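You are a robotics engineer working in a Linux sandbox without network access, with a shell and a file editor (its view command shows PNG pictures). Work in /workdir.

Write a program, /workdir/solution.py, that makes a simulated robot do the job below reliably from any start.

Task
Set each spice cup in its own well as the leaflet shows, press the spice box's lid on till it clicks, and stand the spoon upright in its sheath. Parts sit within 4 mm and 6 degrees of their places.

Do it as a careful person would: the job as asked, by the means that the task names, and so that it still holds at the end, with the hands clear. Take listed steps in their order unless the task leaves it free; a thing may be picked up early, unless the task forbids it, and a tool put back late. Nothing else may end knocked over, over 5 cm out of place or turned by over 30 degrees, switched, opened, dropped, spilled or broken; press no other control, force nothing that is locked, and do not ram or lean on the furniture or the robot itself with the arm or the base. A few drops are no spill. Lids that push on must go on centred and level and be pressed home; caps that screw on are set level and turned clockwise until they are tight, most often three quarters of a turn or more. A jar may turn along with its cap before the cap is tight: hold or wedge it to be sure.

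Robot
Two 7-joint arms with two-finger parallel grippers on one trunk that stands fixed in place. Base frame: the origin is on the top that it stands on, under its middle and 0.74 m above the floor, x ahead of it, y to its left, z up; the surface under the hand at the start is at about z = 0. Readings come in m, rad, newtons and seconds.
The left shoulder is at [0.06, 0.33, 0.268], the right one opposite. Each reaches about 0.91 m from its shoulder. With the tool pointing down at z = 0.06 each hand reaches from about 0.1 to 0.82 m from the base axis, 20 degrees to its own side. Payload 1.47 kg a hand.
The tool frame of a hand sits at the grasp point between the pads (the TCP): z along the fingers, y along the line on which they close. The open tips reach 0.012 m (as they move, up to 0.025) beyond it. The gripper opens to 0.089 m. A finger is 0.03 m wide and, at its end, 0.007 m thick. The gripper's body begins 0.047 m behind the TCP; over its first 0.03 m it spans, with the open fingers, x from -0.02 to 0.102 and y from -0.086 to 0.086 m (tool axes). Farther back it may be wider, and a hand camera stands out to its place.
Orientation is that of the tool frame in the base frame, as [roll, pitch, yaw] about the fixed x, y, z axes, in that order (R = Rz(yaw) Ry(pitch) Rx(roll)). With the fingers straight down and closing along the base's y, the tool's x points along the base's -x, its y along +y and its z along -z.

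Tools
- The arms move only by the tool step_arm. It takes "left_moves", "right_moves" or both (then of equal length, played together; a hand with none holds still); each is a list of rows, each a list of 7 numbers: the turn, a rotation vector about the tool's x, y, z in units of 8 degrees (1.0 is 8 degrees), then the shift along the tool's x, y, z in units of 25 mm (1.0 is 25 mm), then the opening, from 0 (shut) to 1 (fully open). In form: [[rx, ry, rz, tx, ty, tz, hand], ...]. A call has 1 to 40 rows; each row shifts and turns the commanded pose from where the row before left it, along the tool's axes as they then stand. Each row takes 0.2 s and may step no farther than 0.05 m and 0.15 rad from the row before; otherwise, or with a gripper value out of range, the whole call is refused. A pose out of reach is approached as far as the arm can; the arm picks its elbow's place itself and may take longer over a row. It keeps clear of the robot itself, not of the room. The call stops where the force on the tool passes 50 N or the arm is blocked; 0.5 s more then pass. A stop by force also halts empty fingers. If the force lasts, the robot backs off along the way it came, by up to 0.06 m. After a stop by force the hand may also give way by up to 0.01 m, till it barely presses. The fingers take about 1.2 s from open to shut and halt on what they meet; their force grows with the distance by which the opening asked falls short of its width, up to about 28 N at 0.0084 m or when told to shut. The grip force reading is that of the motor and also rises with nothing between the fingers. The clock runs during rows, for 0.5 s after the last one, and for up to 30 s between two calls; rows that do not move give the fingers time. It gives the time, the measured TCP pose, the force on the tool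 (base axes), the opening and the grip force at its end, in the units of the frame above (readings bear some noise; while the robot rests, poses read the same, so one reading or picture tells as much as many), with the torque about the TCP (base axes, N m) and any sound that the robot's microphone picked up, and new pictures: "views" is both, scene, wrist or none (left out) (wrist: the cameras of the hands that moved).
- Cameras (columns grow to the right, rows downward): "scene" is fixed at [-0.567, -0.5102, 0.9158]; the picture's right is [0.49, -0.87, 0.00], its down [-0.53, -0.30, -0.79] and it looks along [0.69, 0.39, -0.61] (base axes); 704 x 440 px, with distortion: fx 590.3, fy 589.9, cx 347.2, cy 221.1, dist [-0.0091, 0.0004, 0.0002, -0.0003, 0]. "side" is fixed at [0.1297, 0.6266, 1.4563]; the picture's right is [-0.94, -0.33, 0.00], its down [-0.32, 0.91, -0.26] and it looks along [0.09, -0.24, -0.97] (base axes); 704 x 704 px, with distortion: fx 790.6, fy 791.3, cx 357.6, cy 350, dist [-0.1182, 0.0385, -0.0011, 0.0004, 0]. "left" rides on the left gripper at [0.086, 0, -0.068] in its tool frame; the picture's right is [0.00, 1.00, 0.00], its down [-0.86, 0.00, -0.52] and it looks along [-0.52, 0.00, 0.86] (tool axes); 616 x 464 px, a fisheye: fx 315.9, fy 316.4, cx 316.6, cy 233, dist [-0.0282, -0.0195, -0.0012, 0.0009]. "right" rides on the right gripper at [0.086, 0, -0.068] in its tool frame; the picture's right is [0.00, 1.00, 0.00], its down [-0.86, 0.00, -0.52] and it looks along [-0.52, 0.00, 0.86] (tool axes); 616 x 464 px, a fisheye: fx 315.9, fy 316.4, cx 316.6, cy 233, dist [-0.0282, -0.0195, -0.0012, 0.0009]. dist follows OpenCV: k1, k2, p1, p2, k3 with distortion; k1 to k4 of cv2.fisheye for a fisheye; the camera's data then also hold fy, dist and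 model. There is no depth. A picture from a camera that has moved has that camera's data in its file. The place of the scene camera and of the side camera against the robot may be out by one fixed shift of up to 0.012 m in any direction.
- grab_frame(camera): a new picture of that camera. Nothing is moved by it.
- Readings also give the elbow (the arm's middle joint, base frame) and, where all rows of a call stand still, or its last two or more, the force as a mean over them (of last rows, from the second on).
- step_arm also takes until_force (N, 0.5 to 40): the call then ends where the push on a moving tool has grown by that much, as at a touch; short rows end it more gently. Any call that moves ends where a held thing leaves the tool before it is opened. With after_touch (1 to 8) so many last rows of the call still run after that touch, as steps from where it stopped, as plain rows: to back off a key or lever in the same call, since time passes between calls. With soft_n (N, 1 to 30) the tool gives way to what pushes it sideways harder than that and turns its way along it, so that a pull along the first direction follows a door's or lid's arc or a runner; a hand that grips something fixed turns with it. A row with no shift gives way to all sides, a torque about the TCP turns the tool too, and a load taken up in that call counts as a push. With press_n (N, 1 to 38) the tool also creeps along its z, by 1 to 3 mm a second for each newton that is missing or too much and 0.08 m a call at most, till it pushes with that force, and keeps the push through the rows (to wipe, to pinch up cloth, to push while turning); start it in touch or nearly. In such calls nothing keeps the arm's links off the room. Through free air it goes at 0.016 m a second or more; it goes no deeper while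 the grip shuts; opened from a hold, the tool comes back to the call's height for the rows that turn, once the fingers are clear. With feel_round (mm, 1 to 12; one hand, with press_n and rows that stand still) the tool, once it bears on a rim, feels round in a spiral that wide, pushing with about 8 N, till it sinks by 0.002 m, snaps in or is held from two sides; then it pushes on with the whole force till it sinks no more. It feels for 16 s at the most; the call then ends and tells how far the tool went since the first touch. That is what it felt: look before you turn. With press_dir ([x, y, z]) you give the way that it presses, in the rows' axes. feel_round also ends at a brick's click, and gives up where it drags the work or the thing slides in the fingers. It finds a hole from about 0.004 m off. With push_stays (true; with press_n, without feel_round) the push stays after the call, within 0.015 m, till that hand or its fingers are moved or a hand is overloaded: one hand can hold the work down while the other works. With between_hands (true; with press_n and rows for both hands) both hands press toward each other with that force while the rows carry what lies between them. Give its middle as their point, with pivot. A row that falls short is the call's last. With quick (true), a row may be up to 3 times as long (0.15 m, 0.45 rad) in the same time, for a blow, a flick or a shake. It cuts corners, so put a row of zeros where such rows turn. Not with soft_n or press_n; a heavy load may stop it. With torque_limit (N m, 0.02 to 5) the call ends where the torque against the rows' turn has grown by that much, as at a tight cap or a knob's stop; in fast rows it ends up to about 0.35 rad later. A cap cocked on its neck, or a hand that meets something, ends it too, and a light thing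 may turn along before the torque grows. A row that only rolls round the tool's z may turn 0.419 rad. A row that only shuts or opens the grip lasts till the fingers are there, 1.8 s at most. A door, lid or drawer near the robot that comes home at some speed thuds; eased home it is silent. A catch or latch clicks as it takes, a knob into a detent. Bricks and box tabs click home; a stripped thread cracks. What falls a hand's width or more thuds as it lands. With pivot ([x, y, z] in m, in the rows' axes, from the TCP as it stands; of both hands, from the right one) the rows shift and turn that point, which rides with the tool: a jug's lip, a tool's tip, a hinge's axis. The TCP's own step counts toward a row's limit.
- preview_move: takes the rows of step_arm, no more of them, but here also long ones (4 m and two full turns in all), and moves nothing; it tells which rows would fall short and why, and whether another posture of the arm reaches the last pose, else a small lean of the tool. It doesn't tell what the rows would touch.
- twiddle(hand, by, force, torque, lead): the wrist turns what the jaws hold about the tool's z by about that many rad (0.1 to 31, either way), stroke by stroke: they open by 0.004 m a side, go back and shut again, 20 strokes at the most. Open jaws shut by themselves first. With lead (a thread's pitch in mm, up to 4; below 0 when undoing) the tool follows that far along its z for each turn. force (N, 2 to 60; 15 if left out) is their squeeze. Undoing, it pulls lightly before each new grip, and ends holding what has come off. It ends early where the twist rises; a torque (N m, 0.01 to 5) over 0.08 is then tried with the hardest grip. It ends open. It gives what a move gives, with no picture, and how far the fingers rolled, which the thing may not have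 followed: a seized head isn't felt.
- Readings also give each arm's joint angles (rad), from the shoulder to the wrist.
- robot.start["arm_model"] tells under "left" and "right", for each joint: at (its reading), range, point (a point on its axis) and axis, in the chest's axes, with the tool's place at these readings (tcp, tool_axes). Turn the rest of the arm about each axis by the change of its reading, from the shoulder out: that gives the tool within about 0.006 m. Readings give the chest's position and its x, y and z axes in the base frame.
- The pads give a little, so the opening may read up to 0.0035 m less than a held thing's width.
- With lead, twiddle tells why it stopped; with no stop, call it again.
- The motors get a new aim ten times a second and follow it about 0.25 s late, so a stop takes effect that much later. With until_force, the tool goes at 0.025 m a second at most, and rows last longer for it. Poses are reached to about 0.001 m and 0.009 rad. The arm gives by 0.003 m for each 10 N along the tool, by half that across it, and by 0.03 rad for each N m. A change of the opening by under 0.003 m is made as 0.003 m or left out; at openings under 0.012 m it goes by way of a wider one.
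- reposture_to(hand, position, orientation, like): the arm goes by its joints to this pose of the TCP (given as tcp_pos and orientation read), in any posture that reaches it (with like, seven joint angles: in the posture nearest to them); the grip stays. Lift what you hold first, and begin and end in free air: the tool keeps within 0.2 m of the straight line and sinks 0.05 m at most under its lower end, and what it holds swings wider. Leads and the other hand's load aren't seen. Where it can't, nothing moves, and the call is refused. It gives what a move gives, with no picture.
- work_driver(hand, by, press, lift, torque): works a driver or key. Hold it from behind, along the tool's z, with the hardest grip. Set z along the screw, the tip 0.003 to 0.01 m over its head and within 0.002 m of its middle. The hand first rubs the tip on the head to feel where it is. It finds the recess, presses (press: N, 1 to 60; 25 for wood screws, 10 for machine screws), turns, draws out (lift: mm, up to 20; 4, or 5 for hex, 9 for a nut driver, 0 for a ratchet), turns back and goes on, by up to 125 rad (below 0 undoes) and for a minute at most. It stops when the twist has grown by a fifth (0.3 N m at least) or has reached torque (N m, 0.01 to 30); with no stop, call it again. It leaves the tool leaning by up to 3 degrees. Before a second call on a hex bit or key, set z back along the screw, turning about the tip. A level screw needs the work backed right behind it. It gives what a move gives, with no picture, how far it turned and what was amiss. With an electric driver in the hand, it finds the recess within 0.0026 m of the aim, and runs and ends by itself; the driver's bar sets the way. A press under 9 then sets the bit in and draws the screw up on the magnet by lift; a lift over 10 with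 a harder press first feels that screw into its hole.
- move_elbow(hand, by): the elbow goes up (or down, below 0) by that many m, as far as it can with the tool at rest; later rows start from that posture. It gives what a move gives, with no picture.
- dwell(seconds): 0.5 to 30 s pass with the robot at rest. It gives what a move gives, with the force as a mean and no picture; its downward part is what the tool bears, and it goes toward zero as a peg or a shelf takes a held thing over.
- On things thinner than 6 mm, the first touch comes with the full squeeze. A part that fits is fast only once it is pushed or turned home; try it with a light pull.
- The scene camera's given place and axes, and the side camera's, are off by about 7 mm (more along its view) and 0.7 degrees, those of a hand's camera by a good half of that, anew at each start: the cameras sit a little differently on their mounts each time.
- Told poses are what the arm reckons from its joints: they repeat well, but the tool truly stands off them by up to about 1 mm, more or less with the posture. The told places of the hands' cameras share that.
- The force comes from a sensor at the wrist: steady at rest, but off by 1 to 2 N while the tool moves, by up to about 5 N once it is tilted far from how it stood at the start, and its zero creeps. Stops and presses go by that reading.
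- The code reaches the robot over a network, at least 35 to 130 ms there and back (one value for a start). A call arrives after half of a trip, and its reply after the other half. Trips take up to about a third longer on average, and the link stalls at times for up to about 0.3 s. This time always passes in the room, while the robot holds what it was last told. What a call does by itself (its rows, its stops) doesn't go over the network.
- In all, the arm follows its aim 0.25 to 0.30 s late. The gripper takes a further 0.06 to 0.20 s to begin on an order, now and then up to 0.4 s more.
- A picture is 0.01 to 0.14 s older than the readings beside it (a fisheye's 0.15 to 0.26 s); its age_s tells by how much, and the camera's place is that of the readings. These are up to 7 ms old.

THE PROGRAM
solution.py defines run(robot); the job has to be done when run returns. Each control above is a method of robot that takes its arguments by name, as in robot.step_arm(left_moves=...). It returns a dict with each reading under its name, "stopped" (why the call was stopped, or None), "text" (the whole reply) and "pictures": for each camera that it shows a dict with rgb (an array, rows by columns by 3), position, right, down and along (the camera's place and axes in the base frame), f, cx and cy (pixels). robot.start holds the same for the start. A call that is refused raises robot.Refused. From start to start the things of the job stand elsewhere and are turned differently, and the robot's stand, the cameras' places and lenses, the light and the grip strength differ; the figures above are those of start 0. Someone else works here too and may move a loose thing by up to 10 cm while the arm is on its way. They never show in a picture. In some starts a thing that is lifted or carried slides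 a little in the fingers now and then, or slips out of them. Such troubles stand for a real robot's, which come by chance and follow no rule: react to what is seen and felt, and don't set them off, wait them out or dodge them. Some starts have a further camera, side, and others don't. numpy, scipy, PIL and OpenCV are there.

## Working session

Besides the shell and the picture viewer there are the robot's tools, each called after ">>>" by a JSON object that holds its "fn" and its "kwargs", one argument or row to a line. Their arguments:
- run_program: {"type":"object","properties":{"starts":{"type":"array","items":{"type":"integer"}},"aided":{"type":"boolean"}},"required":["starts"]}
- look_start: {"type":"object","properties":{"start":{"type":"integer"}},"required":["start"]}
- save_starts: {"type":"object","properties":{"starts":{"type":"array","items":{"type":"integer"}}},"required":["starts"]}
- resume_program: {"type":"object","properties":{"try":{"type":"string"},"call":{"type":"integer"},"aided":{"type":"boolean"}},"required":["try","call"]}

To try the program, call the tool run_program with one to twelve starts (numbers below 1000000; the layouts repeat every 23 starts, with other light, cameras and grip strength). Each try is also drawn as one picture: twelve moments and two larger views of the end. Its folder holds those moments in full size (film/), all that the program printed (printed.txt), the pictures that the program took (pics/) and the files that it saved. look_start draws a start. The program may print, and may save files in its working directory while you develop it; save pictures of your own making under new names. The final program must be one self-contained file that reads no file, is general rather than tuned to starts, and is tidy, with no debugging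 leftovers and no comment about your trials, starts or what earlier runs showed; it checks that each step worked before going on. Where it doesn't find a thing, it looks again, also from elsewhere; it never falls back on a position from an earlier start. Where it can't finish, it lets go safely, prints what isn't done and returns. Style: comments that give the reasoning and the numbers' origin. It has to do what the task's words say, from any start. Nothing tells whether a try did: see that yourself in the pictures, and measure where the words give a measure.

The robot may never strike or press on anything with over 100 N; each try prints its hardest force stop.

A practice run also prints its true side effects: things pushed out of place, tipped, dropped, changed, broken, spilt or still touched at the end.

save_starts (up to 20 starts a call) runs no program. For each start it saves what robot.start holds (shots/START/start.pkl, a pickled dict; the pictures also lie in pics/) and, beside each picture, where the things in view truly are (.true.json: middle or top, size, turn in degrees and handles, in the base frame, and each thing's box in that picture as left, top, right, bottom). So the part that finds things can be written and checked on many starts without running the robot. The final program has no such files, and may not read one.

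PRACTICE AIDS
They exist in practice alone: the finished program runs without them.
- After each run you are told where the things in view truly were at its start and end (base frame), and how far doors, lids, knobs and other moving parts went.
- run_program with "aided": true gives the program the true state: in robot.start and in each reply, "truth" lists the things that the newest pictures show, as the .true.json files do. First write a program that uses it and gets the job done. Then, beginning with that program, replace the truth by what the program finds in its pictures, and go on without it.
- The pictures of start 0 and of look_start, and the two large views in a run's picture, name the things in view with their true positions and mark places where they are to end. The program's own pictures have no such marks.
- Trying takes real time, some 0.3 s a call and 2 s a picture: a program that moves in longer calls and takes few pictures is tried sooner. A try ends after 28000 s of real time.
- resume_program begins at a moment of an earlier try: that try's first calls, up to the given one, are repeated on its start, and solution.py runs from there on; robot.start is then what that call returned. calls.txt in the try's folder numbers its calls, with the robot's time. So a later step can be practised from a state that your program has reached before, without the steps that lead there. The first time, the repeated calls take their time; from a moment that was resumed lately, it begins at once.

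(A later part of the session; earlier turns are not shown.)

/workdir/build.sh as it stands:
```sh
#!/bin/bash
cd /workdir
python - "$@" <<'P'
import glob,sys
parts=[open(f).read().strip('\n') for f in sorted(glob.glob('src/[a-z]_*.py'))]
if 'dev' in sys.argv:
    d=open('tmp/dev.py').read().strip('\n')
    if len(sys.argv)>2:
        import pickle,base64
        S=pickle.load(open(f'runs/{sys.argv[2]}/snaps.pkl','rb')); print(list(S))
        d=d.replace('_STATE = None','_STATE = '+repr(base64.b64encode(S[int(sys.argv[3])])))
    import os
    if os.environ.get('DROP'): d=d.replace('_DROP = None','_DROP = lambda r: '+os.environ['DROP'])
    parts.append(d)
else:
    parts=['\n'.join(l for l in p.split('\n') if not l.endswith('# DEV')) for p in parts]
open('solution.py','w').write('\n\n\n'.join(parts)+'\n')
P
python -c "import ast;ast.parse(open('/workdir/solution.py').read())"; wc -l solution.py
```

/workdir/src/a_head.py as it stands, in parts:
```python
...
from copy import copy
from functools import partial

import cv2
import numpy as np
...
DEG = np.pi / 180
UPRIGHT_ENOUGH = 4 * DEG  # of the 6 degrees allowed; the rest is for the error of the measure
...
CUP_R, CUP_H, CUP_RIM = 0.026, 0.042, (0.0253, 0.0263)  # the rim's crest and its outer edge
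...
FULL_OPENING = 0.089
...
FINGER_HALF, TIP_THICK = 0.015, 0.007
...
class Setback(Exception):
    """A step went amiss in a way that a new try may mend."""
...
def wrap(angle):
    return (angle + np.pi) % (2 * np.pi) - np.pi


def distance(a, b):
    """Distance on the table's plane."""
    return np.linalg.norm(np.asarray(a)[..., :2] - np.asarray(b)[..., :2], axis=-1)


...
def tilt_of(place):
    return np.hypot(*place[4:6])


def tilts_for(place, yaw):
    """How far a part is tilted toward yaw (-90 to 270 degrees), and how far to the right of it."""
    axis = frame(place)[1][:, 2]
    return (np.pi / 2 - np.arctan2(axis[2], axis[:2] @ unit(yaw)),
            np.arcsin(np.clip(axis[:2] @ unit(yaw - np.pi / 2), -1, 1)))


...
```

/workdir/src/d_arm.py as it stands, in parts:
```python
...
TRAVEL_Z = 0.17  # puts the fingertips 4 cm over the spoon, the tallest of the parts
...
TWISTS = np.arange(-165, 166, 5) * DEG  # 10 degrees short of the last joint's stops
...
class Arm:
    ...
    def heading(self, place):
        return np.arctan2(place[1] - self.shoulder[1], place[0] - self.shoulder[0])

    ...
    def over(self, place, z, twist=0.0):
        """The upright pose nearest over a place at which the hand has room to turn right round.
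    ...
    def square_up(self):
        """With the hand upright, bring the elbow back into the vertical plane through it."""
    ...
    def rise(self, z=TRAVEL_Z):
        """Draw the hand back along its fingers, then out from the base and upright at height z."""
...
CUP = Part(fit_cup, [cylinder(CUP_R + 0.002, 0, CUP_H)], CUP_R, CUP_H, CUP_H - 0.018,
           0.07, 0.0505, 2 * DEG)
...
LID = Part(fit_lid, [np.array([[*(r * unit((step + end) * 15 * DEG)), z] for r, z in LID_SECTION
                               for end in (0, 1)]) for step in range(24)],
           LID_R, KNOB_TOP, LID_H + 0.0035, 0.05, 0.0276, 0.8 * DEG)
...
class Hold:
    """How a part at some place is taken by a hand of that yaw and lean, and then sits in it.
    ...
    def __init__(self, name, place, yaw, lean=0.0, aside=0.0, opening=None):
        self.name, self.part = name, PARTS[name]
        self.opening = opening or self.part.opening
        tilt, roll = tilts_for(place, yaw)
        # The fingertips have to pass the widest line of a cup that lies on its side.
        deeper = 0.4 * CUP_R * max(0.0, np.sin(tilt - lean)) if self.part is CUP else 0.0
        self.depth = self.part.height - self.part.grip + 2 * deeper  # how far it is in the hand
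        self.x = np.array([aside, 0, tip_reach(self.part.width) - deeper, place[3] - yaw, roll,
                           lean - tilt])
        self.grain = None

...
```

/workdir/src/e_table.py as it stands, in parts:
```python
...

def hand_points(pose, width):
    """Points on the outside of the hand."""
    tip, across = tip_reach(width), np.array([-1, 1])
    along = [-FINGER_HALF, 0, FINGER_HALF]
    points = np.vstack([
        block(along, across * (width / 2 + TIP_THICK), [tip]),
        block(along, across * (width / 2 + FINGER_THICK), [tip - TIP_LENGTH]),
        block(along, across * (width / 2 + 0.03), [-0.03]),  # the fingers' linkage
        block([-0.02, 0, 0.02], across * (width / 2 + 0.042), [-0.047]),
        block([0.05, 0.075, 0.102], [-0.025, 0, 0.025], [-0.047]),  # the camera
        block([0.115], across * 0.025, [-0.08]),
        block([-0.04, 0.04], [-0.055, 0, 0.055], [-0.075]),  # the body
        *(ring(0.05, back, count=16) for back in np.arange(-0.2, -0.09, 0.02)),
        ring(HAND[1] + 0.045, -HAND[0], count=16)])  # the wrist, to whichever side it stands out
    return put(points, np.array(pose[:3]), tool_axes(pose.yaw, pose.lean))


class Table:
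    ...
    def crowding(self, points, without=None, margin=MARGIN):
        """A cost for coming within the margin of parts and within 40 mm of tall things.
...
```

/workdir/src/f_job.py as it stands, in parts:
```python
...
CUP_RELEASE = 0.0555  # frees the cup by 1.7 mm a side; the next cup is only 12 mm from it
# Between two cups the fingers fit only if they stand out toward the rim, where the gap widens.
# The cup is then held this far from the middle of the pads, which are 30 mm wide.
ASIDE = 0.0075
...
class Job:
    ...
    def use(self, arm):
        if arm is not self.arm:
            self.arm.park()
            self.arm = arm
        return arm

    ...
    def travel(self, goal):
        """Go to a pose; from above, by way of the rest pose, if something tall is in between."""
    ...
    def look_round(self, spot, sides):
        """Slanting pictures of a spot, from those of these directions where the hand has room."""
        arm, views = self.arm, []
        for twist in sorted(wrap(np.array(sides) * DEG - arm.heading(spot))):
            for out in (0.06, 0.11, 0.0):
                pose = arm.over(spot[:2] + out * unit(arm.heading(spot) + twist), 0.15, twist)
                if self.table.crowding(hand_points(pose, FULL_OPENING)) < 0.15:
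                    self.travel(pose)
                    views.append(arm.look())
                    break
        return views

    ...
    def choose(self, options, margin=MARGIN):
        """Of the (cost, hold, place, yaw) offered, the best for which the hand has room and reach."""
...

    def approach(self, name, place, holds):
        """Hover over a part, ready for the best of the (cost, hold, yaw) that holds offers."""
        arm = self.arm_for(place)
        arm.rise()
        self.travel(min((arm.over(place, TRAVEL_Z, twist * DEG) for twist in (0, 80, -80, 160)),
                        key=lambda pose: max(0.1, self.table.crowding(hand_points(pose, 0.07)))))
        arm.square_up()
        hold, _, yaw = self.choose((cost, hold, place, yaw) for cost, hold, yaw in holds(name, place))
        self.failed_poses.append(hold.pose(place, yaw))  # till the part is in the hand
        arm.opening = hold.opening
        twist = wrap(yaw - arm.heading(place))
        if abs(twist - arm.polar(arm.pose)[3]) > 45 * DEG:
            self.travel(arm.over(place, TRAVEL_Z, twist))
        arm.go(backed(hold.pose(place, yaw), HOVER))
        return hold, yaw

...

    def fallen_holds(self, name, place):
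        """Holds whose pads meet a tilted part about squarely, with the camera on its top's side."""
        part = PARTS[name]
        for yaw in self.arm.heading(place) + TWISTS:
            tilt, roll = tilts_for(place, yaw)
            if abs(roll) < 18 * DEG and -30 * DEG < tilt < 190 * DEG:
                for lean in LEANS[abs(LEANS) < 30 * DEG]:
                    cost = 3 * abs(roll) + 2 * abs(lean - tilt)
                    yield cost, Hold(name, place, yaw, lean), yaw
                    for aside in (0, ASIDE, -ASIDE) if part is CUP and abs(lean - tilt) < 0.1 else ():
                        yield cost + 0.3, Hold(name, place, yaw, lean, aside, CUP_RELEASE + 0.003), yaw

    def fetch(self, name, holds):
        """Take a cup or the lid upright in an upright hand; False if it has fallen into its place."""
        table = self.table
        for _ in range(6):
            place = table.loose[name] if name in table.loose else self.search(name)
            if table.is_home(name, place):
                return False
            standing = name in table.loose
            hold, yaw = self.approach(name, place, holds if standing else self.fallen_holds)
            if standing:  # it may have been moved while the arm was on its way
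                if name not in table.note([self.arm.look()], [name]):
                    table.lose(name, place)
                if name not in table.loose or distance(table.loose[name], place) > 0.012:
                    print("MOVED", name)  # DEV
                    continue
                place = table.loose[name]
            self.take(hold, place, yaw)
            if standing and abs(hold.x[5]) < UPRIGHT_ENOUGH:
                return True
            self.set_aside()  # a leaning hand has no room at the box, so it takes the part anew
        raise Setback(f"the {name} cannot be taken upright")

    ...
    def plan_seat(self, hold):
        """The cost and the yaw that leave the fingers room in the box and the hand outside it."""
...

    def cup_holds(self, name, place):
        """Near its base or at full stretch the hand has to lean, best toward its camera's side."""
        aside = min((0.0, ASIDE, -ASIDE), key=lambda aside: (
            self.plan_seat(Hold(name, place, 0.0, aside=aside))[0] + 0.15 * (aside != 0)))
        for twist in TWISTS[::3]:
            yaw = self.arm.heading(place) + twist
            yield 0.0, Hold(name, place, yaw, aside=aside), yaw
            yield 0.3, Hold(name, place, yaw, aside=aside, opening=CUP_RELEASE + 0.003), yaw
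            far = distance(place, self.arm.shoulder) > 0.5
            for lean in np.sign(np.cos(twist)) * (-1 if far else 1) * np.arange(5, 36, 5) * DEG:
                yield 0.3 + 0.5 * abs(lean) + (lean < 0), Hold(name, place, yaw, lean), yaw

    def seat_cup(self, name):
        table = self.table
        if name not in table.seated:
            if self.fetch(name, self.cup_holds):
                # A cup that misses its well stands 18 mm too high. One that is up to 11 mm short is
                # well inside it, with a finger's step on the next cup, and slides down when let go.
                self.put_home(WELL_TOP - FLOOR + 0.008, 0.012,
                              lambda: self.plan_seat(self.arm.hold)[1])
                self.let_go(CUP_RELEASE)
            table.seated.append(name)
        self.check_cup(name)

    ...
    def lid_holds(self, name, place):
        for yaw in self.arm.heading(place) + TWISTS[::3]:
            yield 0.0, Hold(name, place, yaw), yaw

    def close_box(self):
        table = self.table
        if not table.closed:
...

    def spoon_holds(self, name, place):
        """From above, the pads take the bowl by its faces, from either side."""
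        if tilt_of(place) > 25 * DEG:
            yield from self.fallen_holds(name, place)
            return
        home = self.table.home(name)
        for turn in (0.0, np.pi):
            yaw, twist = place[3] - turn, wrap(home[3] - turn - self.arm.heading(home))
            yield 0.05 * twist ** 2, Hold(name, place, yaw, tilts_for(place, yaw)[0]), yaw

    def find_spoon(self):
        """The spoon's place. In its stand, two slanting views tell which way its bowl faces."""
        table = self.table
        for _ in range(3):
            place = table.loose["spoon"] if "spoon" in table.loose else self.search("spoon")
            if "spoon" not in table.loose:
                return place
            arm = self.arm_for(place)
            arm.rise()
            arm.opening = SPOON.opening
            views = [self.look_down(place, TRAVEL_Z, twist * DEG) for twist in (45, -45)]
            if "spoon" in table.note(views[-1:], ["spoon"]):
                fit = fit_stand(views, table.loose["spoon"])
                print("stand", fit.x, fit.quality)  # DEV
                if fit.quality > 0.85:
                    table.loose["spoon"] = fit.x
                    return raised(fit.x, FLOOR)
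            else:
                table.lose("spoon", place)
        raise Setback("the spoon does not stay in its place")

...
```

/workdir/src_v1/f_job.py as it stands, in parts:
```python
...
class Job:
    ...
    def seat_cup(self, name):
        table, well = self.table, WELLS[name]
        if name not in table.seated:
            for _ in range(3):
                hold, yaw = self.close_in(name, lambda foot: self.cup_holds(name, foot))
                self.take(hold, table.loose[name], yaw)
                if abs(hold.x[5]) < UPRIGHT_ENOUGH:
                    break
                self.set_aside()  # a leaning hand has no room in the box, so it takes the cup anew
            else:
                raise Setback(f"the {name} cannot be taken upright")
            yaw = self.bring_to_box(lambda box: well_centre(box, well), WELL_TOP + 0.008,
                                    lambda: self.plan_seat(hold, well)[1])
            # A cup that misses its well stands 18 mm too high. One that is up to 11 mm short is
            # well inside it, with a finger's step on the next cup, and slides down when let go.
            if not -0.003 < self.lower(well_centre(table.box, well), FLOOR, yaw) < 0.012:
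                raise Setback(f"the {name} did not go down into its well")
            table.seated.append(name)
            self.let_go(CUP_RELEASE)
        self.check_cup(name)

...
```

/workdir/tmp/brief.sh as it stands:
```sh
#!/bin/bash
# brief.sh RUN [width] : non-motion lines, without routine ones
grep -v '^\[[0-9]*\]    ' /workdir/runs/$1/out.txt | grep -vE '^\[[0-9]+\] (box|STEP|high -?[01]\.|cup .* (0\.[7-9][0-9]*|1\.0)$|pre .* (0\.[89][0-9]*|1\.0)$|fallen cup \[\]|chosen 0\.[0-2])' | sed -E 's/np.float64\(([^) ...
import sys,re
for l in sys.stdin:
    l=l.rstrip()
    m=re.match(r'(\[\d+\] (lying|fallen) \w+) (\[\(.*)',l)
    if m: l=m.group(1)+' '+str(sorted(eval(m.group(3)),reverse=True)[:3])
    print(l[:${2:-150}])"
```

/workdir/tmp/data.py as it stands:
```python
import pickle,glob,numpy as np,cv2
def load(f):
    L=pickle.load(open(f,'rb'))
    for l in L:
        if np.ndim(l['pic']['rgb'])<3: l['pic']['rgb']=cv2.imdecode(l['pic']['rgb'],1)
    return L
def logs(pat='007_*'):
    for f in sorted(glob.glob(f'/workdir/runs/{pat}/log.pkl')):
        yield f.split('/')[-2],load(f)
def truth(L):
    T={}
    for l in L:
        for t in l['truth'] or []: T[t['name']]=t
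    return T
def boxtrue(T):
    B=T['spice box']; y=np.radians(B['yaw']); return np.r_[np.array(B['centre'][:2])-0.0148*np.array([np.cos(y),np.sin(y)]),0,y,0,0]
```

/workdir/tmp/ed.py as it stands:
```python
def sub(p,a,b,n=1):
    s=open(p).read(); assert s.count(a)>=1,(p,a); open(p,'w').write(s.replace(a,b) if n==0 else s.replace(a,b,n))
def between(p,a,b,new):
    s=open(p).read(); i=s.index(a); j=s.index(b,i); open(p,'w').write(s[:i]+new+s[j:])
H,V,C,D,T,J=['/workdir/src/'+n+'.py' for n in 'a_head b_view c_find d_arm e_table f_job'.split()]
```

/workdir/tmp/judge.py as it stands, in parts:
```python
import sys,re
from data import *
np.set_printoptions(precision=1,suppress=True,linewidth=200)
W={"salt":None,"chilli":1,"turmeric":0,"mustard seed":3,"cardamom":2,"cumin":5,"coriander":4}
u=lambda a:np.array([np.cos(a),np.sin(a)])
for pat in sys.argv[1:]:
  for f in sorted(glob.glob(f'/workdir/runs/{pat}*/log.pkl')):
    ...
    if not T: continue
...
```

```bash
cd /workdir && echo == 1; tmp/brief.sh 021_start1 110 | head -24; echo == 3;  tmp/brief.sh 021_start3 110| head -44; echo == 5; tmp/brief.sh 021_start5 110| head -60;  echo == 7; tmp/brief.sh 021_start7 110| head -30
```

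```text
== 1
[54] MOVED DROP salt 0.13 2 5 0 0
[57] Setback: the salt slipped out of the fingers.
[86] chosen 0.39 0 10 0.0 0.07
[134] MOVED DROP turmeric 0.22 -1 13 0 0
[137] Setback: the turmeric slipped out of the fingers.
[165] chosen 0.39 0 10 0.0 0.07
[193] grain 0.06 0.69
[193] MOVED in hand mustard seed [0.0, 0.0, -6.8, 0.0, 0.0, 0.0]
[197] high 2.3
[213] MOVED DROP cardamom 0.46 9 -20 0 0
[216] Setback: the cardamom slipped out of the fingers.
[221] strays [[0.406, 0.324, 0.026]]
[229] fallen cup [(0.77, 1.0, 90), (0.76, 1.0, 90), (0.76, 1.0, 90)]
[229] MOVED fallen cardamom [0.4116 0.3174 0.026 ] 90 0.77
[237] fallen cup [(0.98, 1.0, 87), (0.76, 0.99, 90), (0.75, 0.99, 90)]
[237] MOVED fallen cardamom [0.4133 0.3174 0.0259] 87 0.98
[241] chosen 2.51 130 25 0.0 0.07
[253] high 2.0
[282] chosen 0.39 0 10 0.0 0.07
[323] chosen 0.43 0 15 0.0 0.07
[375] hold lid [-0.2  0.1 -0.2  0.  -6.3  0.9] 0.69
[377] hold lid [-0.   0.1  0.   0.  -6.1  1.2] 0.66
[385] lid [ 0.3  0.  -0.1  0.  -0.6 -0.9] 0.8251121076233184
[389] press 20 snap -0.000800000000000009
== 3
[53] MOVED DROP salt 0.36 22 -15 0 0
[56] Setback: the salt slipped out of the fingers.
[61] strays [[0.449, 0.541, 0.026]]
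[69] fallen cup [(0.79, 1.0, 90), (0.79, 1.0, 90), (0.79, 1.0, 90)]
[69] MOVED fallen salt [0.4554 0.5316 0.026 ] 90 0.79
[77] fallen cup [(0.74, 1.0, 90), (0.73, 1.0, 90), (0.73, 1.0, 90)]
[77] MOVED fallen salt [0.4558 0.5316 0.026 ] 90 0.74
[81] chosen 2.37 40 25 0.0 0.07
[153] MOVED DROP turmeric 0.37 8 19 0 0
[156] Setback: the turmeric slipped out of the fingers.
[170] pre turmeric [ 0.9 -2.3] 0.09
[170] Setback: the turmeric is not where it was.
[233] MOVED DROP cardamom 0.03 13 -8 0 0
[236] Setback: the cardamom slipped out of the fingers.
[241] strays []
[249] fallen cup [(0.0, 0.0, 180), (0.0, 0.0, 90), (0.0, 0.0, 90)]
[259] fallen cup [(0.0, 0.0, 180), (0.0, 0.0, 90), (0.0, 0.0, 90)]
[286] chosen 0.52 0 25 0.0 0.07
[288] MOVED cardamom
[293] strays [[0.161, 0.332, 0.026]]
[301] fallen cup [(0.71, 0.93, 90), (0.7, 0.94, 90), (0.53, 0.87, 90)]
[301] MOVED fallen cardamom [0.1709 0.315  0.026 ] 90 0.71
[310] fallen cup [(0.66, 0.94, 90), (0.65, 0.95, 90), (0.54, 0.95, 90)]
[310] MOVED fallen cardamom [0.1719 0.3155 0.026 ] 90 0.66
[312] Setback: no grasp or place is within reach.
[317] strays [[0.164, 0.324, 0.026]]
[325] fallen cup [(0.71, 0.95, 90), (0.7, 0.94, 90), (0.52, 0.88, 90)]
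[325] MOVED fallen cardamom [0.1715 0.3155 0.026 ] 90 0.71
[334] fallen cup [(0.66, 0.95, 90), (0.66, 0.95, 90), (0.66, 0.95, 90)]
[334] MOVED fallen cardamom [0.1719 0.3157 0.026 ] 90 0.66
[336] Setback: no grasp or place is within reach.
[341] strays [[0.163, 0.324, 0.026]]
[349] fallen cup [(0.72, 0.95, 90), (0.71, 0.95, 90), (0.53, 0.88, 90)]
[349] MOVED fallen cardamom [0.1711 0.3151 0.026 ] 90 0.72
[358] fallen cup [(0.66, 0.96, 90), (0.66, 0.96, 90), (0.66, 0.96, 90)]
[358] MOVED fallen cardamom [0.1717 0.3154 0.026 ] 90 0.66
[360] Setback: no grasp or place is within reach.
[365] strays [[0.163, 0.325, 0.026]]
[373] fallen cup [(0.72, 0.95, 90), (0.71, 0.94, 90), (0.53, 0.88, 90)]
[373] MOVED fallen cardamom [0.1713 0.3152 0.026 ] 90 0.72
[382] fallen cup [(0.66, 0.95, 90), (0.66, 0.95, 90), (0.64, 0.95, 90)]
[382] MOVED fallen cardamom [0.1717 0.3154 0.026 ] 90 0.66
[384] Setback: no grasp or place is within reach.
[389] strays [[0.164, 0.324, 0.026]]
== 5
[53] MOVED DROP salt 0.49 11 -23 0 0
[56] Setback: the salt slipped out of the fingers.
[61] strays [[0.515, 0.407, 0.026]]
[69] fallen cup [(0.84, 1.0, 180), (0.62, 1.0, 90), (0.61, 1.0, 90)]
[69] MOVED fallen salt [0.5179 0.4001 0.021 ] 180 0.84
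[78] fallen cup [(0.88, 1.0, 180), (0.64, 1.0, 90), (0.63, 1.0, 90)]
[78] MOVED fallen salt [0.5176 0.4002 0.021 ] 180 0.88
[82] chosen 5.49 -70 25 0.0 0.07
[94] high 4.8
[102] strays [[0.465, 0.59, 0.026]]
[110] fallen cup [(0.78, 1.0, 90), (0.78, 1.0, 90), (0.78, 1.0, 90)]
[110] MOVED fallen salt [0.4673 0.5885 0.026 ] 90 0.78
[118] fallen cup [(0.77, 1.0, 90), (0.77, 1.0, 90), (0.52, 1.0, 90)]
[118] MOVED fallen salt [0.4679 0.5883 0.026 ] 90 0.77
[122] chosen 2.36 25 25 0.0 0.07
[158] cup salt [ 0.1 -0.4] 0.64
[191] MOVED DROP turmeric 0.23 -8 -22 0 0
[194] Setback: the turmeric slipped out of the fingers.
[222] detour [ 1.    -0.023  0.023]
[228] detour [ 0.024 -0.006  0.009]
[263] Setback: the cardamom slipped out of the fingers.
[279] MOVED DROP cardamom 0.19 -13 0 0 0
[282] Setback: the cardamom slipped out of the fingers.
[363] Setback: the lid slipped out of the fingers.
[375] pre lid [ 1.4 -0.3] 0.04
[375] Setback: the lid is not where it was.
[405] Setback: no grasp or place is within reach.
[429] Setback: no grasp or place is within reach.
[453] Setback: no grasp or place is within reach.
[477] Setback: no grasp or place is within reach.
[477] Not done: pressing the lid on; standing the spoon in its sheath
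== 7
[53] MOVED DROP salt 0.07 -14 -19 0 0
[56] Setback: the salt slipped out of the fingers.
[85] chosen 0.47 0 20 0.0 0.07
[127] chosen 0.36 -30 5 0.0 0.07
[153] MOVED DROP turmeric 0.33 -14 6 0 0
[156] Setback: the turmeric slipped out of the fingers.
[217] MOVED DROP cardamom 0.25 -4 -14 0 0
[220] Setback: the cardamom slipped out of the fingers.
[308] hold lid [ 0.2  0.4 -0.   0.  -0.3 -5. ] 0.68
[310] hold lid [-0.   0.4  0.   0.  -0.1 -5. ] 0.69
[318] lid [ 0.3 -0.2 -0.6  0.   5.9  5. ] 0.8842592592592593
[322] press 20 None -0.0006000000000000033
[326] MOVED box?
[333] lid [ 0.5  0.1 -0.3  0.   3.8  3.7] 0.8812785388127854
[338] stand [0.5142488  0.5428467  0.         3.69750741 0.         0.        ] 0.9689364096792347
[349] hold spoon [  0.    0.1   0.8   0.    4.2 -28.7] 0.88
[351] hold spoon [  0.1   0.2  -0.    0.    2.8 -28.3] 0.88
[360] spoon [ 0.4  0.5 -0.6  0.  18.   7.9] 0.97 0.63
```

```bash
cd /workdir && awk -F'[][]' '$2>=305 && $2<=327' runs/021_start7/out.txt | sed 's/J=\[[^]]*\]//; s/close_box.//; s/the commanded.*is now//' | cut -c1-200; echo; awk -F'[][]' '$2>=356 && $2<=376' runs/021_start5/out.txt | sed 's/J=\[[^]]*\]//; s/close_box.//' | cut -c1-150; cd tmp; python - <<'E'
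from data import *
L=pickle.load(open(f'/workdir/runs/021_start5/log.pkl','rb')); last=None
for l in L:
    t=[(t['centre'],t['tilt']) for t in l['truth'] or [] if t['name']=='spice box lid']
    if t and t!=last: print(l['call'],t); last=t
E
```

```text
[305] chosen 0.02 10 0 9.989339886219013e-05 0.05
[306]    put_home/carry/lift/go l t=549.9 p=[0.5978, 0.2991, 0.1171] w=0.0275 F=[-1.6, 0.3, -2.5]   
[307]    put_home/carry/go l t=553.3 p=[0.4171, 0.1362, 0.1175] w=0.0275 F=[-1.1, 0.2, -2.1]   
[308]    put_home/look l t=554.2 p=[0.4176, 0.1366, 0.1173] w=0.0275 F=[-1.4, 0.2, -2.0]   
[308] hold lid [ 0.2  0.4 -0.   0.  -0.3 -5. ] 0.68
[308] box [-0.2  0.4  0.   0.2  0.   0. ] 0.95 0.27
[309]    put_home/go l t=555.5 p=[0.417, 0.1357, 0.1008] w=0.0275 F=[-1.1, 0.3, -2.0]   
[310]    put_home/look l t=556.4 p=[0.417, 0.1358, 0.1011] w=0.0275 F=[-1.1, 0.5, -2.1]   
[310] hold lid [-0.   0.4  0.   0.  -0.1 -5. ] 0.69
[310] box [0.2 0.  0.  0.  0.  0. ] 0.93 0.18
[311]    put_home/go l t=557.3 p=[0.4174, 0.1364, 0.1015] w=0.0275 F=[-0.8, 0.6, -2.0]   
[312]    put_home/lower/feel l t=559.6 p=[0.4175, 0.1365, 0.0832] w=0.0275 F=[-0.7, 0.0, -1.0]  stopped in row 8 (left hand): the force on the tool changed by as much as was asked; the commanded pose 
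[312] high 0.1
[313]    let_go/grip l t=560.9 p=[0.4175, 0.1364, 0.0831] w=0.0497 F=[-1.2, 0.5, 0.0]   
[314]    let_go/go l t=562.8 p=[0.4175, 0.1363, 0.1142] w=0.0497 F=[-1.3, 0.2, -0.5]   
[315]    check_lid/rise/go l t=563.8 p=[0.4175, 0.136, 0.1395] w=0.0497 F=[-1.1, 0.4, -0.2]   
[316]    check_lid/rise/go l t=564.6 p=[0.4172, 0.1364, 0.1498] w=0.0497 F=[-1.0, 0.0, -0.2]   
[317]    check_lid/look_down/travel/go l t=566.0 p=[0.4318, 0.1308, 0.1503] w=0.0887 F=[-1.5, 0.2, -0.1]   
[318]    check_lid/look_down/look l t=566.9 p=[0.4317, 0.1308, 0.1503] w=0.0887 F=[-1.3, 0.3, -0.3]   
[318] box [-0.8  0.2  0.  -4.3  0.   0. ] 0.77 0.91
[318] lid [ 0.3 -0.2 -0.6  0.   5.9  5. ] 0.8842592592592593
[319]    press_lid/grip l t=569.1 p=[0.4317, 0.1308, 0.1502] w=0.0 F=[-1.2, 0.2, -0.1]   
[320]    press_lid/go l t=570.3 p=[0.4165, 0.1368, 0.1095] w=0.0 F=[-1.3, 0.4, -0.1]   
[321]    press_lid/feel l t=572.0 p=[0.417, 0.1365, 0.1014] w=0.0 F=[-2.2, 0.9, 1.6]  stopped in row 5 (left hand): the force on the tool changed by as much as was asked; the commanded pose now lies o
[322]    press_lid/feel l t=573.5 p=[0.4171, 0.1364, 0.1014] w=0.0 F=[-1.3, 0.6, 0.7]  stopped in row 4 (left hand): the force on the tool changed by as much as was asked; the commanded pose now lies 
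[322] press 20 None -0.0006000000000000033
[323]    press_lid/go l t=574.4 p=[0.4168, 0.1366, 0.1054] w=0.0 F=[-1.3, 0.6, 0.1]   
[324]    check_lid/rise/go l t=575.4 p=[0.4167, 0.1364, 0.1407] w=0.0 F=[-1.6, 0.5, -0.1]   
[325]    check_lid/look_down/travel/go l t=576.8 p=[0.431, 0.1319, 0.1494] w=0.0805 F=[-1.5, 0.7, -0.3]   
[326]    check_lid/look_down/look l t=577.6 p=[0.4311, 0.1318, 0.1498] w=0.0887 F=[-1.2, 0.5, -0.2]   
[326] box [ 0.8 -0.3  0.   7.4  0.   0. ] 0.5 0.93
[326] MOVED box?
[327]    check_lid/find_box/rise/go l t=579.0 p=[0.4309, 0.1317, 0.2198] w=0.0887 F=[-1.2, 0.5, -0.3]   

[356]    fetch/look l t=687.8 p=[0.7167, 0.3526, 0.1699] w=0.05 F=[-0.4, 0.0, 0.7]   
[357]    fetch/take/go l t=690.0 p=[0.7171, 0.3532, 0.0933] w=0.05 F=[-0.5, 0.2, 0.4]   
[358]    fetch/take/look l t=690.9 p=[0.717, 0.3531, 0.0936] w=0.05 F=[-0.5, 0.3, 0.5]   
[358] pre lid [0.3 0.1] 0.85
[359]    fetch/take/feel l t=694.0 p=[0.7168, 0.3534, 0.0596] w=0.05 F=[-0.3, 0.1, 0.5]   
[360]    fetch/take/grip l t=695.6 p=[0.7168, 0.3534, 0.0598] w=0.0281 F=[-0.8, 0.3, 1.0]   
[361]    fetch/take/look l t=696.5 p=[0.7168, 0.3534, 0.0598] w=0.0281 F=[-0.2, 0.0, 0.6]   
[362] chosen 0.01 20 0 0.00010600780068339479 0.05
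[363]    put_home/carry/lift/go l t=698.1 p=[0.717, 0.3535, 0.118] w=0.0 F=[0.0, 0.3, 0.3]  stopped in row 4 (left hand): the held thing left the tool
[363] Setback: the lid slipped out of the fingers.
[363] STEP 9
[364]    fetch/search/look_near/rise/go l t=699.2 p=[0.7169, 0.3536, 0.1402] w=0.0 F=[-0.3, 0.3, 0.6]   
[365]    fetch/search/look_near/rise/go l t=701.2 p=[0.6835, 0.3516, 0.3293] w=0.0 F=[-0.5, 0.2, 0.4]   
[366]    fetch/search/look_near/look_down/travel/go l t=703.3 p=[0.6845, 0.3417, 0.3308] w=0.0889 F=[-0.4, 0.4, 0.0]   
[367]    fetch/search/look_near/look_down/look l t=704.1 p=[0.6845, 0.3418, 0.3304] w=0.0889 F=[-0.3, 0.3, 0.2]   
[368]    fetch/search/look_near/look_down/travel/go l t=707.6 p=[0.6837, 0.3624, 0.3299] w=0.0889 F=[-0.2, 0.3, 0.8]   
[369]    fetch/search/look_near/look_down/look l t=708.5 p=[0.6836, 0.3621, 0.3299] w=0.0889 F=[-0.3, 0.1, 0.8]   
[370]    fetch/approach/travel/go l t=711.8 p=[0.7153, 0.3559, 0.1702] w=0.0889 F=[0.2, -0.1, 1.1]   
[371] chosen 0.0 0 0 0.0 0.05
[372]    fetch/approach/go l t=713.3 p=[0.716, 0.3561, 0.1702] w=0.05 F=[-0.3, 0.3, 0.7]   
[373]    fetch/look l t=714.1 p=[0.716, 0.3561, 0.1703] w=0.05 F=[-0.3, 0.2, 0.7]   
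[374]    fetch/take/go l t=716.4 p=[0.7158, 0.3562, 0.0934] w=0.05 F=[-0.1, 0.3, 1.0]   
[375]    fetch/take/look l t=717.2 p=[0.7156, 0.3562, 0.0929] w=0.05 F=[-0.2, 0.2, 0.9]   
[375] pre lid [ 1.4 -0.3] 0.04
[375] Setback: the lid is not where it was.
[375] STEP 9
[376]    fetch/search/look_near/rise/go l t=718.5 p=[0.7153, 0.3561, 0.1402] w=0.05 F=[-0.3, 0.3, 0.7]   
8 [([0.716, 0.353, 0.027], 0)]
361 [([0.716, 0.354, 0.027], 0)]
367 [([0.715, 0.356, 0.027], 0)]
375 [([0.789, 0.294, 0.027], 0)]
```

```bash
cd /workdir && grep -h -i "snap" runs/021_start7/out.txt | sed 's/J=\[[^]]*\]//' | cut -c1-400; grep -h "press 20\|press 30" runs/*/out.txt | cut -d' ' -f2- | cut -c1-28 | tr '\n' ';'; cd tmp; python - <<'E'
from data import *
for r in ('021_start7','021_start1','020_start2'):
  L=pickle.load(open(f'/workdir/runs/{r}/log.pkl','rb')); last=None
  for l in L:
    t=[(t['centre'],t['tilt'],t['foot_top_z']) for t in l['truth'] or [] if t['name']=='spice box lid']
    if t and t!=last: print(r,l['call'],t); last=t
E
python judge.py 021_start7 021_start1
```

```text
[321]    close_box/press_lid/feel l t=572.0 p=[0.417, 0.1365, 0.1014] w=0.0 F=[-2.2, 0.9, 1.6]  stopped in row 5 (left hand): the force on the tool changed by as much as was asked; the commanded pose now lies on the row's line, as far along as the tool got snap
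press 20 snap [ 0.4 -0.5  0.;press 20 snap [ 0.1 -0.2  1.;press 20 snap [-1.1  0.4  1.;press 20 snap [-0.4  0.2  2.;press 20 snap [-0.8  0.4  1.;press 20 snap [-0.1 -0.4  1.;press 20 snap [-1.4 -0.4 -0.;press 20 snap [ 0.  -0.4  1.;press 20 snap [-0.5 -0.7 -0.;press 20 snap [ 0.1  0.1 -0.;press 20 snap [ 0.3 -0.5 -0.;press 20 snap [0.4 0.6 0.6] ;press 20 snap [ 0.2 -0.2  0.;press 20 snap [-0.8  1.  -0.;press 20 snap [-0.3  0.1  0.;press 20 snap [-0.3  0.3  0.;press 20 snap [-0.4 -0.1 -0.;press 20 snap [-1.9  0.   1.;press 20 snap [-0.4  0.9  1.;press 20 snap [ 0.4 -0.3  0.;press 20 snap [-0.7  0.   1.;press 20 snap [-0.2  0.  -0.;press 20 snap [ 0.1 -0.6  0.;press 20 snap -0.00110000000;press 20 snap -0.00080000000;press 20 None -0.00060000000;021_start7 7 [([0.598, 0.3, 0.027], 0, [0.0, 0.054])]
021_start7 304 [([0.597, 0.3, 0.027], 0, [0.0, 0.054])]
021_start7 308 [([0.418, 0.137, 0.085], 0, [0.057, 0.112])]
021_start7 310 [([0.417, 0.136, 0.069], 0, [0.041, 0.096])]
021_start7 318 [([0.418, 0.137, 0.05], 0, [0.023, 0.077])]
021_start7 326 [([0.418, 0.136, 0.05], 0, [0.023, 0.077])]
021_start1 9 [([0.598, 0.3, 0.027], 0, [0.0, 0.054])]
021_start1 375 [([0.393, 0.15, 0.085], 0, [0.057, 0.112])]
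021_start1 377 [([0.393, 0.148, 0.069], 0, [0.041, 0.096])]
021_start1 385 [([0.394, 0.149, 0.05], 0, [0.023, 0.077])]
021_start1 393 [([0.393, 0.149, 0.049], 0, [0.022, 0.076])]
020_start2 7 [([0.576, 0.252, 0.027], 0, [0.0, 0.054])]
020_start2 389 [([0.577, 0.252, 0.027], 0, [0.0, 0.054])]
020_start2 393 [([0.347, 0.134, 0.084], 0, [0.057, 0.111])]
020_start2 395 [([0.347, 0.135, 0.068], 0, [0.04, 0.097])]
020_start2 403 [([0.346, 0.135, 0.05], 0, [0.023, 0.077])]
020_start2 411 [([0.347, 0.134, 0.049], 0, [0.022, 0.076])]
021_start7 cups [1.4 0.  4. ] lid 0.4 0 0.023 spoon 0.8 1 0.004 0
021_start1 cups [1.5 0.  4. ] lid 0.9 0 0.022 spoon 1.4 0 0.004 0
```

```bash
cd /workdir && cat > solution.py <<'E'
import numpy as np
def run(robot):
    def S(tag,rows,**k):
        r=robot.step_arm(left_moves=rows,**k)
        T=[(t['name'][6:],t['centre'],t['foot_top_z'][0]) for t in r.get('truth') or [] if t['name'] in('spice box lid','spice box')]
        print(tag,r['left_tcp_pos'],r['left_force'],r['left_grip_width'],r.get('heard'),(r['stopped'] or '')[:30],T); return r
    Z=[0]*6
    S('open',[[0,0,0,0,0,-.4,0],Z+[.55],Z+[.55]],views='scene')
    S('down',[[0,0,0,0,0,(0.1154-0.083)/.025/4,.55]]*4)
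    S('grip',[Z+[0]])
    S('pull',[[0,0,0,0,0,-.04,0]]*6+[Z+[0]]*3,views='scene')
    S('back',[[0,0,0,0,0,.04,0]]*6+[Z+[0]]*3,views='scene')
    S('open',[Z+[.55]]); S('up',[[0,0,0,0,0,-.27,.55]]*4); S('shut',[Z+[0]])
    S('down',[[0,0,0,0,0,.04,0]]*7)
    for f in (10,20,30,38):
        S(f'press{f}',[Z+[0]]*10,press_n=f,views='scene')
    S('up',[[0,0,0,0,0,-.27,0]]*4,views='scene')
E
```

```text
(no output)
```

>>> {"fn": "resume_program", "kwargs": {
  "try": "021_start7",
  "call": 323,
  "aided": true
}}

```text
start 7: the program ran to its end; ended at 603 s after 14 calls; force stops 0; side effects: none; picture: runs/022_start7/film.png
truly, at the start (base frame, m): spice box middle [0.406, 0.144, 0.02], turned 147.0 degrees; salt cup middle [0.446, 0.402, 0.021], turned 49.0 degrees; turmeric cup middle [0.065, -0.124, 0.021], turned 171.0 degrees; chilli cup middle [0.167, 0.261, 0.021], turned 25.0 degrees; cardamom cup middle [0.306, 0.387, 0.021], turned 6.0 degrees; mustard seed cup middle [0.274, 0.285, 0.021], turned -52.0 degrees; coriander cup middle [0.285, -0.012, 0.021], turned 8.0 degrees; cumin cup middle [0.128, 0.025, 0.021], turned -141.0 degrees; spice spoon middle [0.514, 0.544, 0.055], turned -148.0 degrees; spice box lid middle [0.598, 0.3, 0.027], turned -135.0 degrees; leaflet middle [0.586, -0.038, 0.133], turned -134.0 degrees; spoon stand middle [0.514, 0.544, 0.014], turned -148.0 degrees
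truly, at the end (base frame, m): spice box middle [0.406, 0.144, 0.02], turned 147.0 degrees; salt cup middle [0.418, 0.136, 0.025], turned 90.0 degrees; turmeric cup middle [0.365, 0.171, 0.025], turned -14.0 degrees; chilli cup middle [0.362, 0.107, 0.025], turned 106.0 degrees; cardamom cup middle [0.415, 0.072, 0.025], turned -113.0 degrees; mustard seed cup middle [0.472, 0.102, 0.025], turned 96.0 degrees; coriander cup middle [0.477, 0.165, 0.025], turned -22.0 degrees; cumin cup middle [0.421, 0.199, 0.025], turned -78.0 degrees; spice spoon middle [0.514, 0.544, 0.055], turned -148.0 degrees; spice box lid middle [0.418, 0.136, 0.05], turned -150.0 degrees; leaflet middle [0.586, -0.038, 0.133], turned -134.0 degrees; spoon stand middle [0.514, 0.544, 0.014], turned -148.0 degrees
open [0.4166, 0.1365, 0.1159] [-1.5, 0.5, -0.3] 0.0488 None  [('box', [0.406, 0.144, 0.02], 0.0), ('box lid', [0.418, 0.136, 0.05], 0.023)]
down [0.4168, 0.1364, 0.0834] [-0.9, 0.4, 0.1] 0.0488 None  [('box', [0.406, 0.144, 0.02], 0.0), ('box lid', [0.418, 0.136, 0.05], 0.023)]
grip [0.4164, 0.1366, 0.0832] [-0.7, 1.1, 0.2] 0.0275 None  [('box', [0.406, 0.144, 0.02], 0.0), ('box lid', [0.418, 0.136, 0.05], 0.023)]
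pull [0.416, 0.1368, 0.0842] [-1.0, 0.4, -14.4] 0.0275 None  [('box', [0.405, 0.144, 0.021], 0.0), ('box lid', [0.418, 0.136, 0.051], 0.024)]
back [0.4164, 0.1362, 0.0833] [-4.4, 2.5, 0.0] 0.0275 None  [('box', [0.406, 0.144, 0.02], 0.0), ('box lid', [0.418, 0.136, 0.05], 0.023)]
open [0.4165, 0.1361, 0.0834] [-1.0, 0.0, 0.2] 0.0488 None  [('box', [0.406, 0.144, 0.02], 0.0), ('box lid', [0.418, 0.136, 0.05], 0.023)]
up [0.4165, 0.1363, 0.1105] [-1.5, 0.6, -0.1] 0.0488 None  [('box', [0.406, 0.144, 0.02], 0.0), ('box lid', [0.418, 0.136, 0.05], 0.023)]
shut [0.4166, 0.1362, 0.1104] [-1.4, 0.7, -0.1] 0.0 None  [('box', [0.406, 0.144, 0.02], 0.0), ('box lid', [0.418, 0.136, 0.05], 0.023)]
down [0.4163, 0.1365, 0.1031] [-1.3, 0.5, -0.4] 0.0 None  [('box', [0.406, 0.144, 0.02], 0.0), ('box lid', [0.418, 0.136, 0.05], 0.023)]
press10 [0.4171, 0.136, 0.1011] [-5.9, 2.7, 9.6] 0.0 None  [('box', [0.406, 0.144, 0.02], 0.0), ('box lid', [0.418, 0.136, 0.05], 0.023)]
press20 [0.4181, 0.1357, 0.1011] [-8.2, 3.9, 19.5] 0.0 None  [('box', [0.406, 0.144, 0.02], 0.0), ('box lid', [0.418, 0.136, 0.05], 0.023)]
press30 [0.4188, 0.1352, 0.1011] [-11.2, 5.1, 29.9] 0.0 None  [('box', [0.406, 0.144, 0.02], 0.0), ('box lid', [0.418, 0.136, 0.05], 0.023)]
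press38 [0.4195, 0.1349, 0.1009] [-14.2, 6.4, 38.1] 0.0 None  [('box', [0.406, 0.144, 0.02], 0.0), ('box lid', [0.418, 0.136, 0.05], 0.023)]
up [0.4166, 0.1368, 0.1104] [-1.3, 0.2, -0.1] 0.0 None  [('box', [0.406, 0.144, 0.02], 0.0), ('box lid', [0.418, 0.136, 0.05], 0.023)]
```

```bash
cd /workdir && PYTHONPATH=tmp python - <<'E'
from ed import *
sub(H,'from functools import partial\n','from functools import partial\nfrom itertools import product\n')
sub(D,'''        # The fingertips have to pass the widest line of a cup that lies on its side.
        deeper = 0.4 * CUP_R * max(0.0, np.sin(tilt - lean)) if self.part is CUP else 0.0
''','''        deeper = 0.0
        if self.part is CUP:  # the fingertips have to pass the widest line of one that is lying
            deeper = 0.4 * CUP_R * max(0.0, np.sin(tilt - lean))
        elif self.part is LID:  # the corners of slanting fingertips have to stay off its glass
            deeper = -FINGER_HALF * abs(np.tan(tilt - lean))
''')
sub(D,'self.part.grip + 2 * deeper  #','self.part.grip + 2 * abs(deeper)  #')
between(J,'    def approach','        self.failed_poses.append','''    def approach(self, name, place, holds):
        """Hover over a part, ready for the best of the (cost, hold, yaw) that holds offers."""
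        for arm in sorted(self.arms, key=lambda arm: distance(arm.shoulder, place)):
            self.use(arm).rise()
            self.travel(min((arm.over(place, TRAVEL_Z, twist * DEG) for twist in (0, 80, -80, 160)),
                            key=lambda pose: max(0.1, self.table.crowding(hand_points(pose)))))
            arm.square_up()
            with suppress(Setback):  # what has rolled up to one arm's base is left to the other
                hold, _, yaw = self.choose((cost, hold, place, yaw)
                                           for cost, hold, yaw in holds(name, place))
                break
        else:
            raise Setback(f"the {name} is out of reach")
''')
sub(T,'def hand_points(pose, width):','def hand_points(pose, width=FULL_OPENING):')
sub(J,'hand_points(pose, FULL_OPENING)','hand_points(pose)')
between(J,'    def cup_holds','    def seat_cup','''    def cup_holds(self, name, place):
        aside = min((0.0, ASIDE, -ASIDE), key=lambda aside: (
            self.plan_seat(Hold(name, place, 0.0, aside=aside))[0] + 0.15 * (aside != 0)))
        for yaw in self.arm.heading(place) + TWISTS[::3]:
            yield 0.0, Hold(name, place, yaw, aside=aside), yaw
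            yield 0.3, Hold(name, place, yaw, aside=aside, opening=CUP_NARROW), yaw
        yield from self.leaning_holds(name, place, 35)

''')
sub(J,'CUP_RELEASE + 0.003','CUP_NARROW')
sub(J,'''# Between two cups the fingers''','''CUP_NARROW = 0.0585  # the opening to come down with where there is no room for the usual one
# Between two cups the fingers''')
sub(J,'''            yield 0.0, Hold(name, place, yaw), yaw

''','''            yield 0.0, Hold(name, place, yaw), yaw
        yield from self.leaning_holds(name, place, 20)

''')
sub(J,'''    def fallen_holds''','''    def leaning_holds(self, name, place, most):
        """Near its base the hand has to lean outward and at full stretch inward, by up to most."""
        outward = 1 if distance(place, self.arm.shoulder) < 0.5 else -1
        for twist, degrees in product(TWISTS[::3], range(5, most + 1, 5)):
            yaw = self.arm.heading(place) + twist
            lean = outward * np.sign(np.cos(twist)) * degrees * DEG
            yield 0.3 + 0.5 * abs(lean) + (outward * lean < 0), Hold(name, place, yaw, lean), yaw

    def fallen_holds''')
sub(J,'''        """Take a cup or the lid upright in an upright hand; False if it has fallen into its place."""''','''        """Take a cup or the lid, ready to be put in place; False if it has fallen into that."""''')
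sub(J,'if standing and abs(hold.x[5]) < UPRIGHT_ENOUGH:','if name == "lid" or standing and abs(hold.x[5]) < UPRIGHT_ENOUGH:')
sub(J,'# a leaning hand has no room at the box, so it takes the part anew','# a leaning hand has no room in the box, so it takes the cup anew')
between(J,'    def spoon_holds','    def find_spoon','''    def spoon_holds(self, name, place):
        """From above, the pads take the bowl by its faces, from either side.

        At full stretch the hand has to lean, and may have to come askew and turn the bowl square.
        """
        if tilt_of(place) > 25 * DEG:
            yield from self.fallen_holds(name, place)
            return
        home = self.table.home(name)
        for turn, askew, lean in product((0.0, np.pi), np.arange(-50, 51, 25) * DEG,
                                         np.arange(-20, 21, 10) * DEG):
            yaw, twist = place[3] - turn + askew, wrap(home[3] - turn - self.arm.heading(home))
            hold = Hold(name, place, yaw, tilts_for(place, yaw)[0] + lean)
            hold.x[3] = turn
            yield 0.05 * twist ** 2 + 4 * (abs(askew) + abs(lean)), hold, yaw

''')
E
./build.sh dev 021_start5 375
```

```text
[0, 41, 56, 158, 179, 194, 219, 251, 263, 282, 307, 329, 350, 363, 375, 405, 429, 453]
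1779 solution.py
```

>>> {"fn": "resume_program", "kwargs": {
  "try": "021_start5",
  "call": 375,
  "aided": true
}}

```text
start 5: the program ran to its end; ended at 846 s after 95 calls; force stops 0; side effects: none; picture: runs/023_start5/film.png
truly, at the start (base frame, m): spice box middle [0.419, 0.118, 0.02], turned -138.0 degrees; salt cup middle [0.527, 0.517, 0.021], turned 85.0 degrees; turmeric cup middle [0.203, 0.071, 0.021], turned -65.0 degrees; chilli cup middle [0.398, 0.373, 0.021], turned -124.0 degrees; cardamom cup middle [0.274, 0.458, 0.021], turned 152.0 degrees; mustard seed cup middle [0.327, -0.075, 0.021], turned -25.0 degrees; coriander cup middle [0.314, 0.261, 0.021], turned -140.0 degrees; cumin cup middle [0.233, 0.161, 0.021], turned -144.0 degrees; spice spoon middle [0.602, 0.48, 0.055], turned -116.0 degrees; spice box lid middle [0.716, 0.353, 0.027], turned 128.0 degrees; leaflet middle [0.593, -0.042, 0.133], turned -135.0 degrees; spoon stand middle [0.602, 0.48, 0.014], turned -116.0 degrees
truly, at the end (base frame, m): spice box middle [0.419, 0.118, 0.02], turned -138.0 degrees; salt cup middle [0.43, 0.127, 0.025], turned -162.0 degrees; turmeric cup middle [0.382, 0.085, 0.025], turned 45.0 degrees; chilli cup middle [0.442, 0.065, 0.025], turned 140.0 degrees; cardamom cup middle [0.491, 0.109, 0.025], turned 103.0 degrees; mustard seed cup middle [0.478, 0.17, 0.025], turned -2.0 degrees; coriander cup middle [0.418, 0.191, 0.025], turned 158.0 degrees; cumin cup middle [0.369, 0.148, 0.025], turned -146.0 degrees; spice spoon middle [0.34, 0.047, 0.055], turned -138.0 degrees; spice box lid middle [0.43, 0.128, 0.049], turned 112.0 degrees; leaflet middle [0.534, -0.124, 0.133], turned -135.0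 degrees
cpu 5  0 setbacks
```

```bash
cd /workdir && tmp/brief.sh 023_start5 130| head -30; ./build.sh dev 021_start3 312
```

```text
[404] chosen 0.35 0 -5 0.0 0.05
[415] hold lid [ 1.9 -0.3  0.1  0.   5.4 89.9] 0.7
[415] MOVED in hand lid [1.9, -0.3, 0.1, 0.0, 5.4, 89.9]
[417] hold lid [-0.  -0.2 -0.   0.   6.   0.7] 0.72
[425] MOVED box?
[430] lid [ 0.3 -0.2 -0.6  0.   1.   3.7] 0.8869565217391304
[434] press 20 snap -0.0010000000000000009
[439] lid [ 0.2 -0.  -1.4  0.  -0.1  2.2] 0.8913043478260869
[444] stand [0.602504   0.47969439 0.         4.25637564 0.         0.        ] 0.9530452558049108
[456] hold spoon [  0.2  -0.1   1.1   0.   -0.3 -23.8] 0.91
[458] hold spoon [ 0.1 -0.1  0.6  0.   3.6 -8.3] 0.9
[460] high -2.3
[467] spoon [ 0.2 -0.  -0.7  0.  -2.3  2.9] 0.97 0.64
[0, 41, 56, 117, 139, 156, 170, 196, 220, 236, 312, 336, 360, 384]
1779 solution.py
```

>>> {"fn": "resume_program", "kwargs": {
  "try": "021_start3",
  "call": 312,
  "aided": true
}}

```text
start 3: the program ran to its end; ended at 1181 s after 180 calls; force stops 0; side effects: none; picture: runs/024_start3/film.png
truly, at the start (base frame, m): spice box middle [0.391, 0.157, 0.02], turned -136.0 degrees; salt cup middle [0.661, 0.573, 0.021], turned -11.0 degrees; turmeric cup middle [0.16, -0.003, 0.021], turned 152.0 degrees; chilli cup middle [0.179, 0.094, 0.021], turned 69.0 degrees; cardamom cup middle [0.263, 0.268, 0.021], turned -120.0 degrees; mustard seed cup middle [0.247, -0.089, 0.021], turned 174.0 degrees; coriander cup middle [0.098, 0.149, 0.021], turned -41.0 degrees; cumin cup middle [0.301, -0.006, 0.021], turned -53.0 degrees; spice spoon middle [0.713, 0.437, 0.055], turned -164.0 degrees; spice box lid middle [0.598, 0.301, 0.027], turned -135.0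 degrees; leaflet middle [0.653, 0.035, 0.133], turned -135.0 degrees
truly, at the end (base frame, m): spice box middle [0.391, 0.157, 0.02], turned -136.0 degrees; salt cup middle [0.401, 0.166, 0.025], turned -117.0 degrees; turmeric cup middle [0.356, 0.122, 0.025], turned -132.0 degrees; chilli cup middle [0.416, 0.106, 0.025], turned 45.0 degrees; cardamom cup middle [0.171, 0.315, 0.026], turned -159.0 degrees; mustard seed cup middle [0.449, 0.211, 0.025], turned 176.0 degrees; coriander cup middle [0.098, 0.149, 0.021], turned -41.0 degrees; cumin cup middle [0.301, -0.006, 0.021], turned -53.0 degrees; spice spoon middle [0.713, 0.437, 0.055], turned -164.0 degrees; spice box lid middle [0.598, 0.301, 0.027], turned -135.0 degrees; second socket switch middle [0.316, -0.458, 0.407], turned to -7.0 degrees (shut -7.0, open 7.0)
truly, parts that move: second socket switch turns from -7 (shut) to 7 (open) degrees: -7 at the start, -7 to -7 on the way, -7 at the end
cpu 27 [490] Not done: setting the cardamom in its well; setting th 6 setbacks
```

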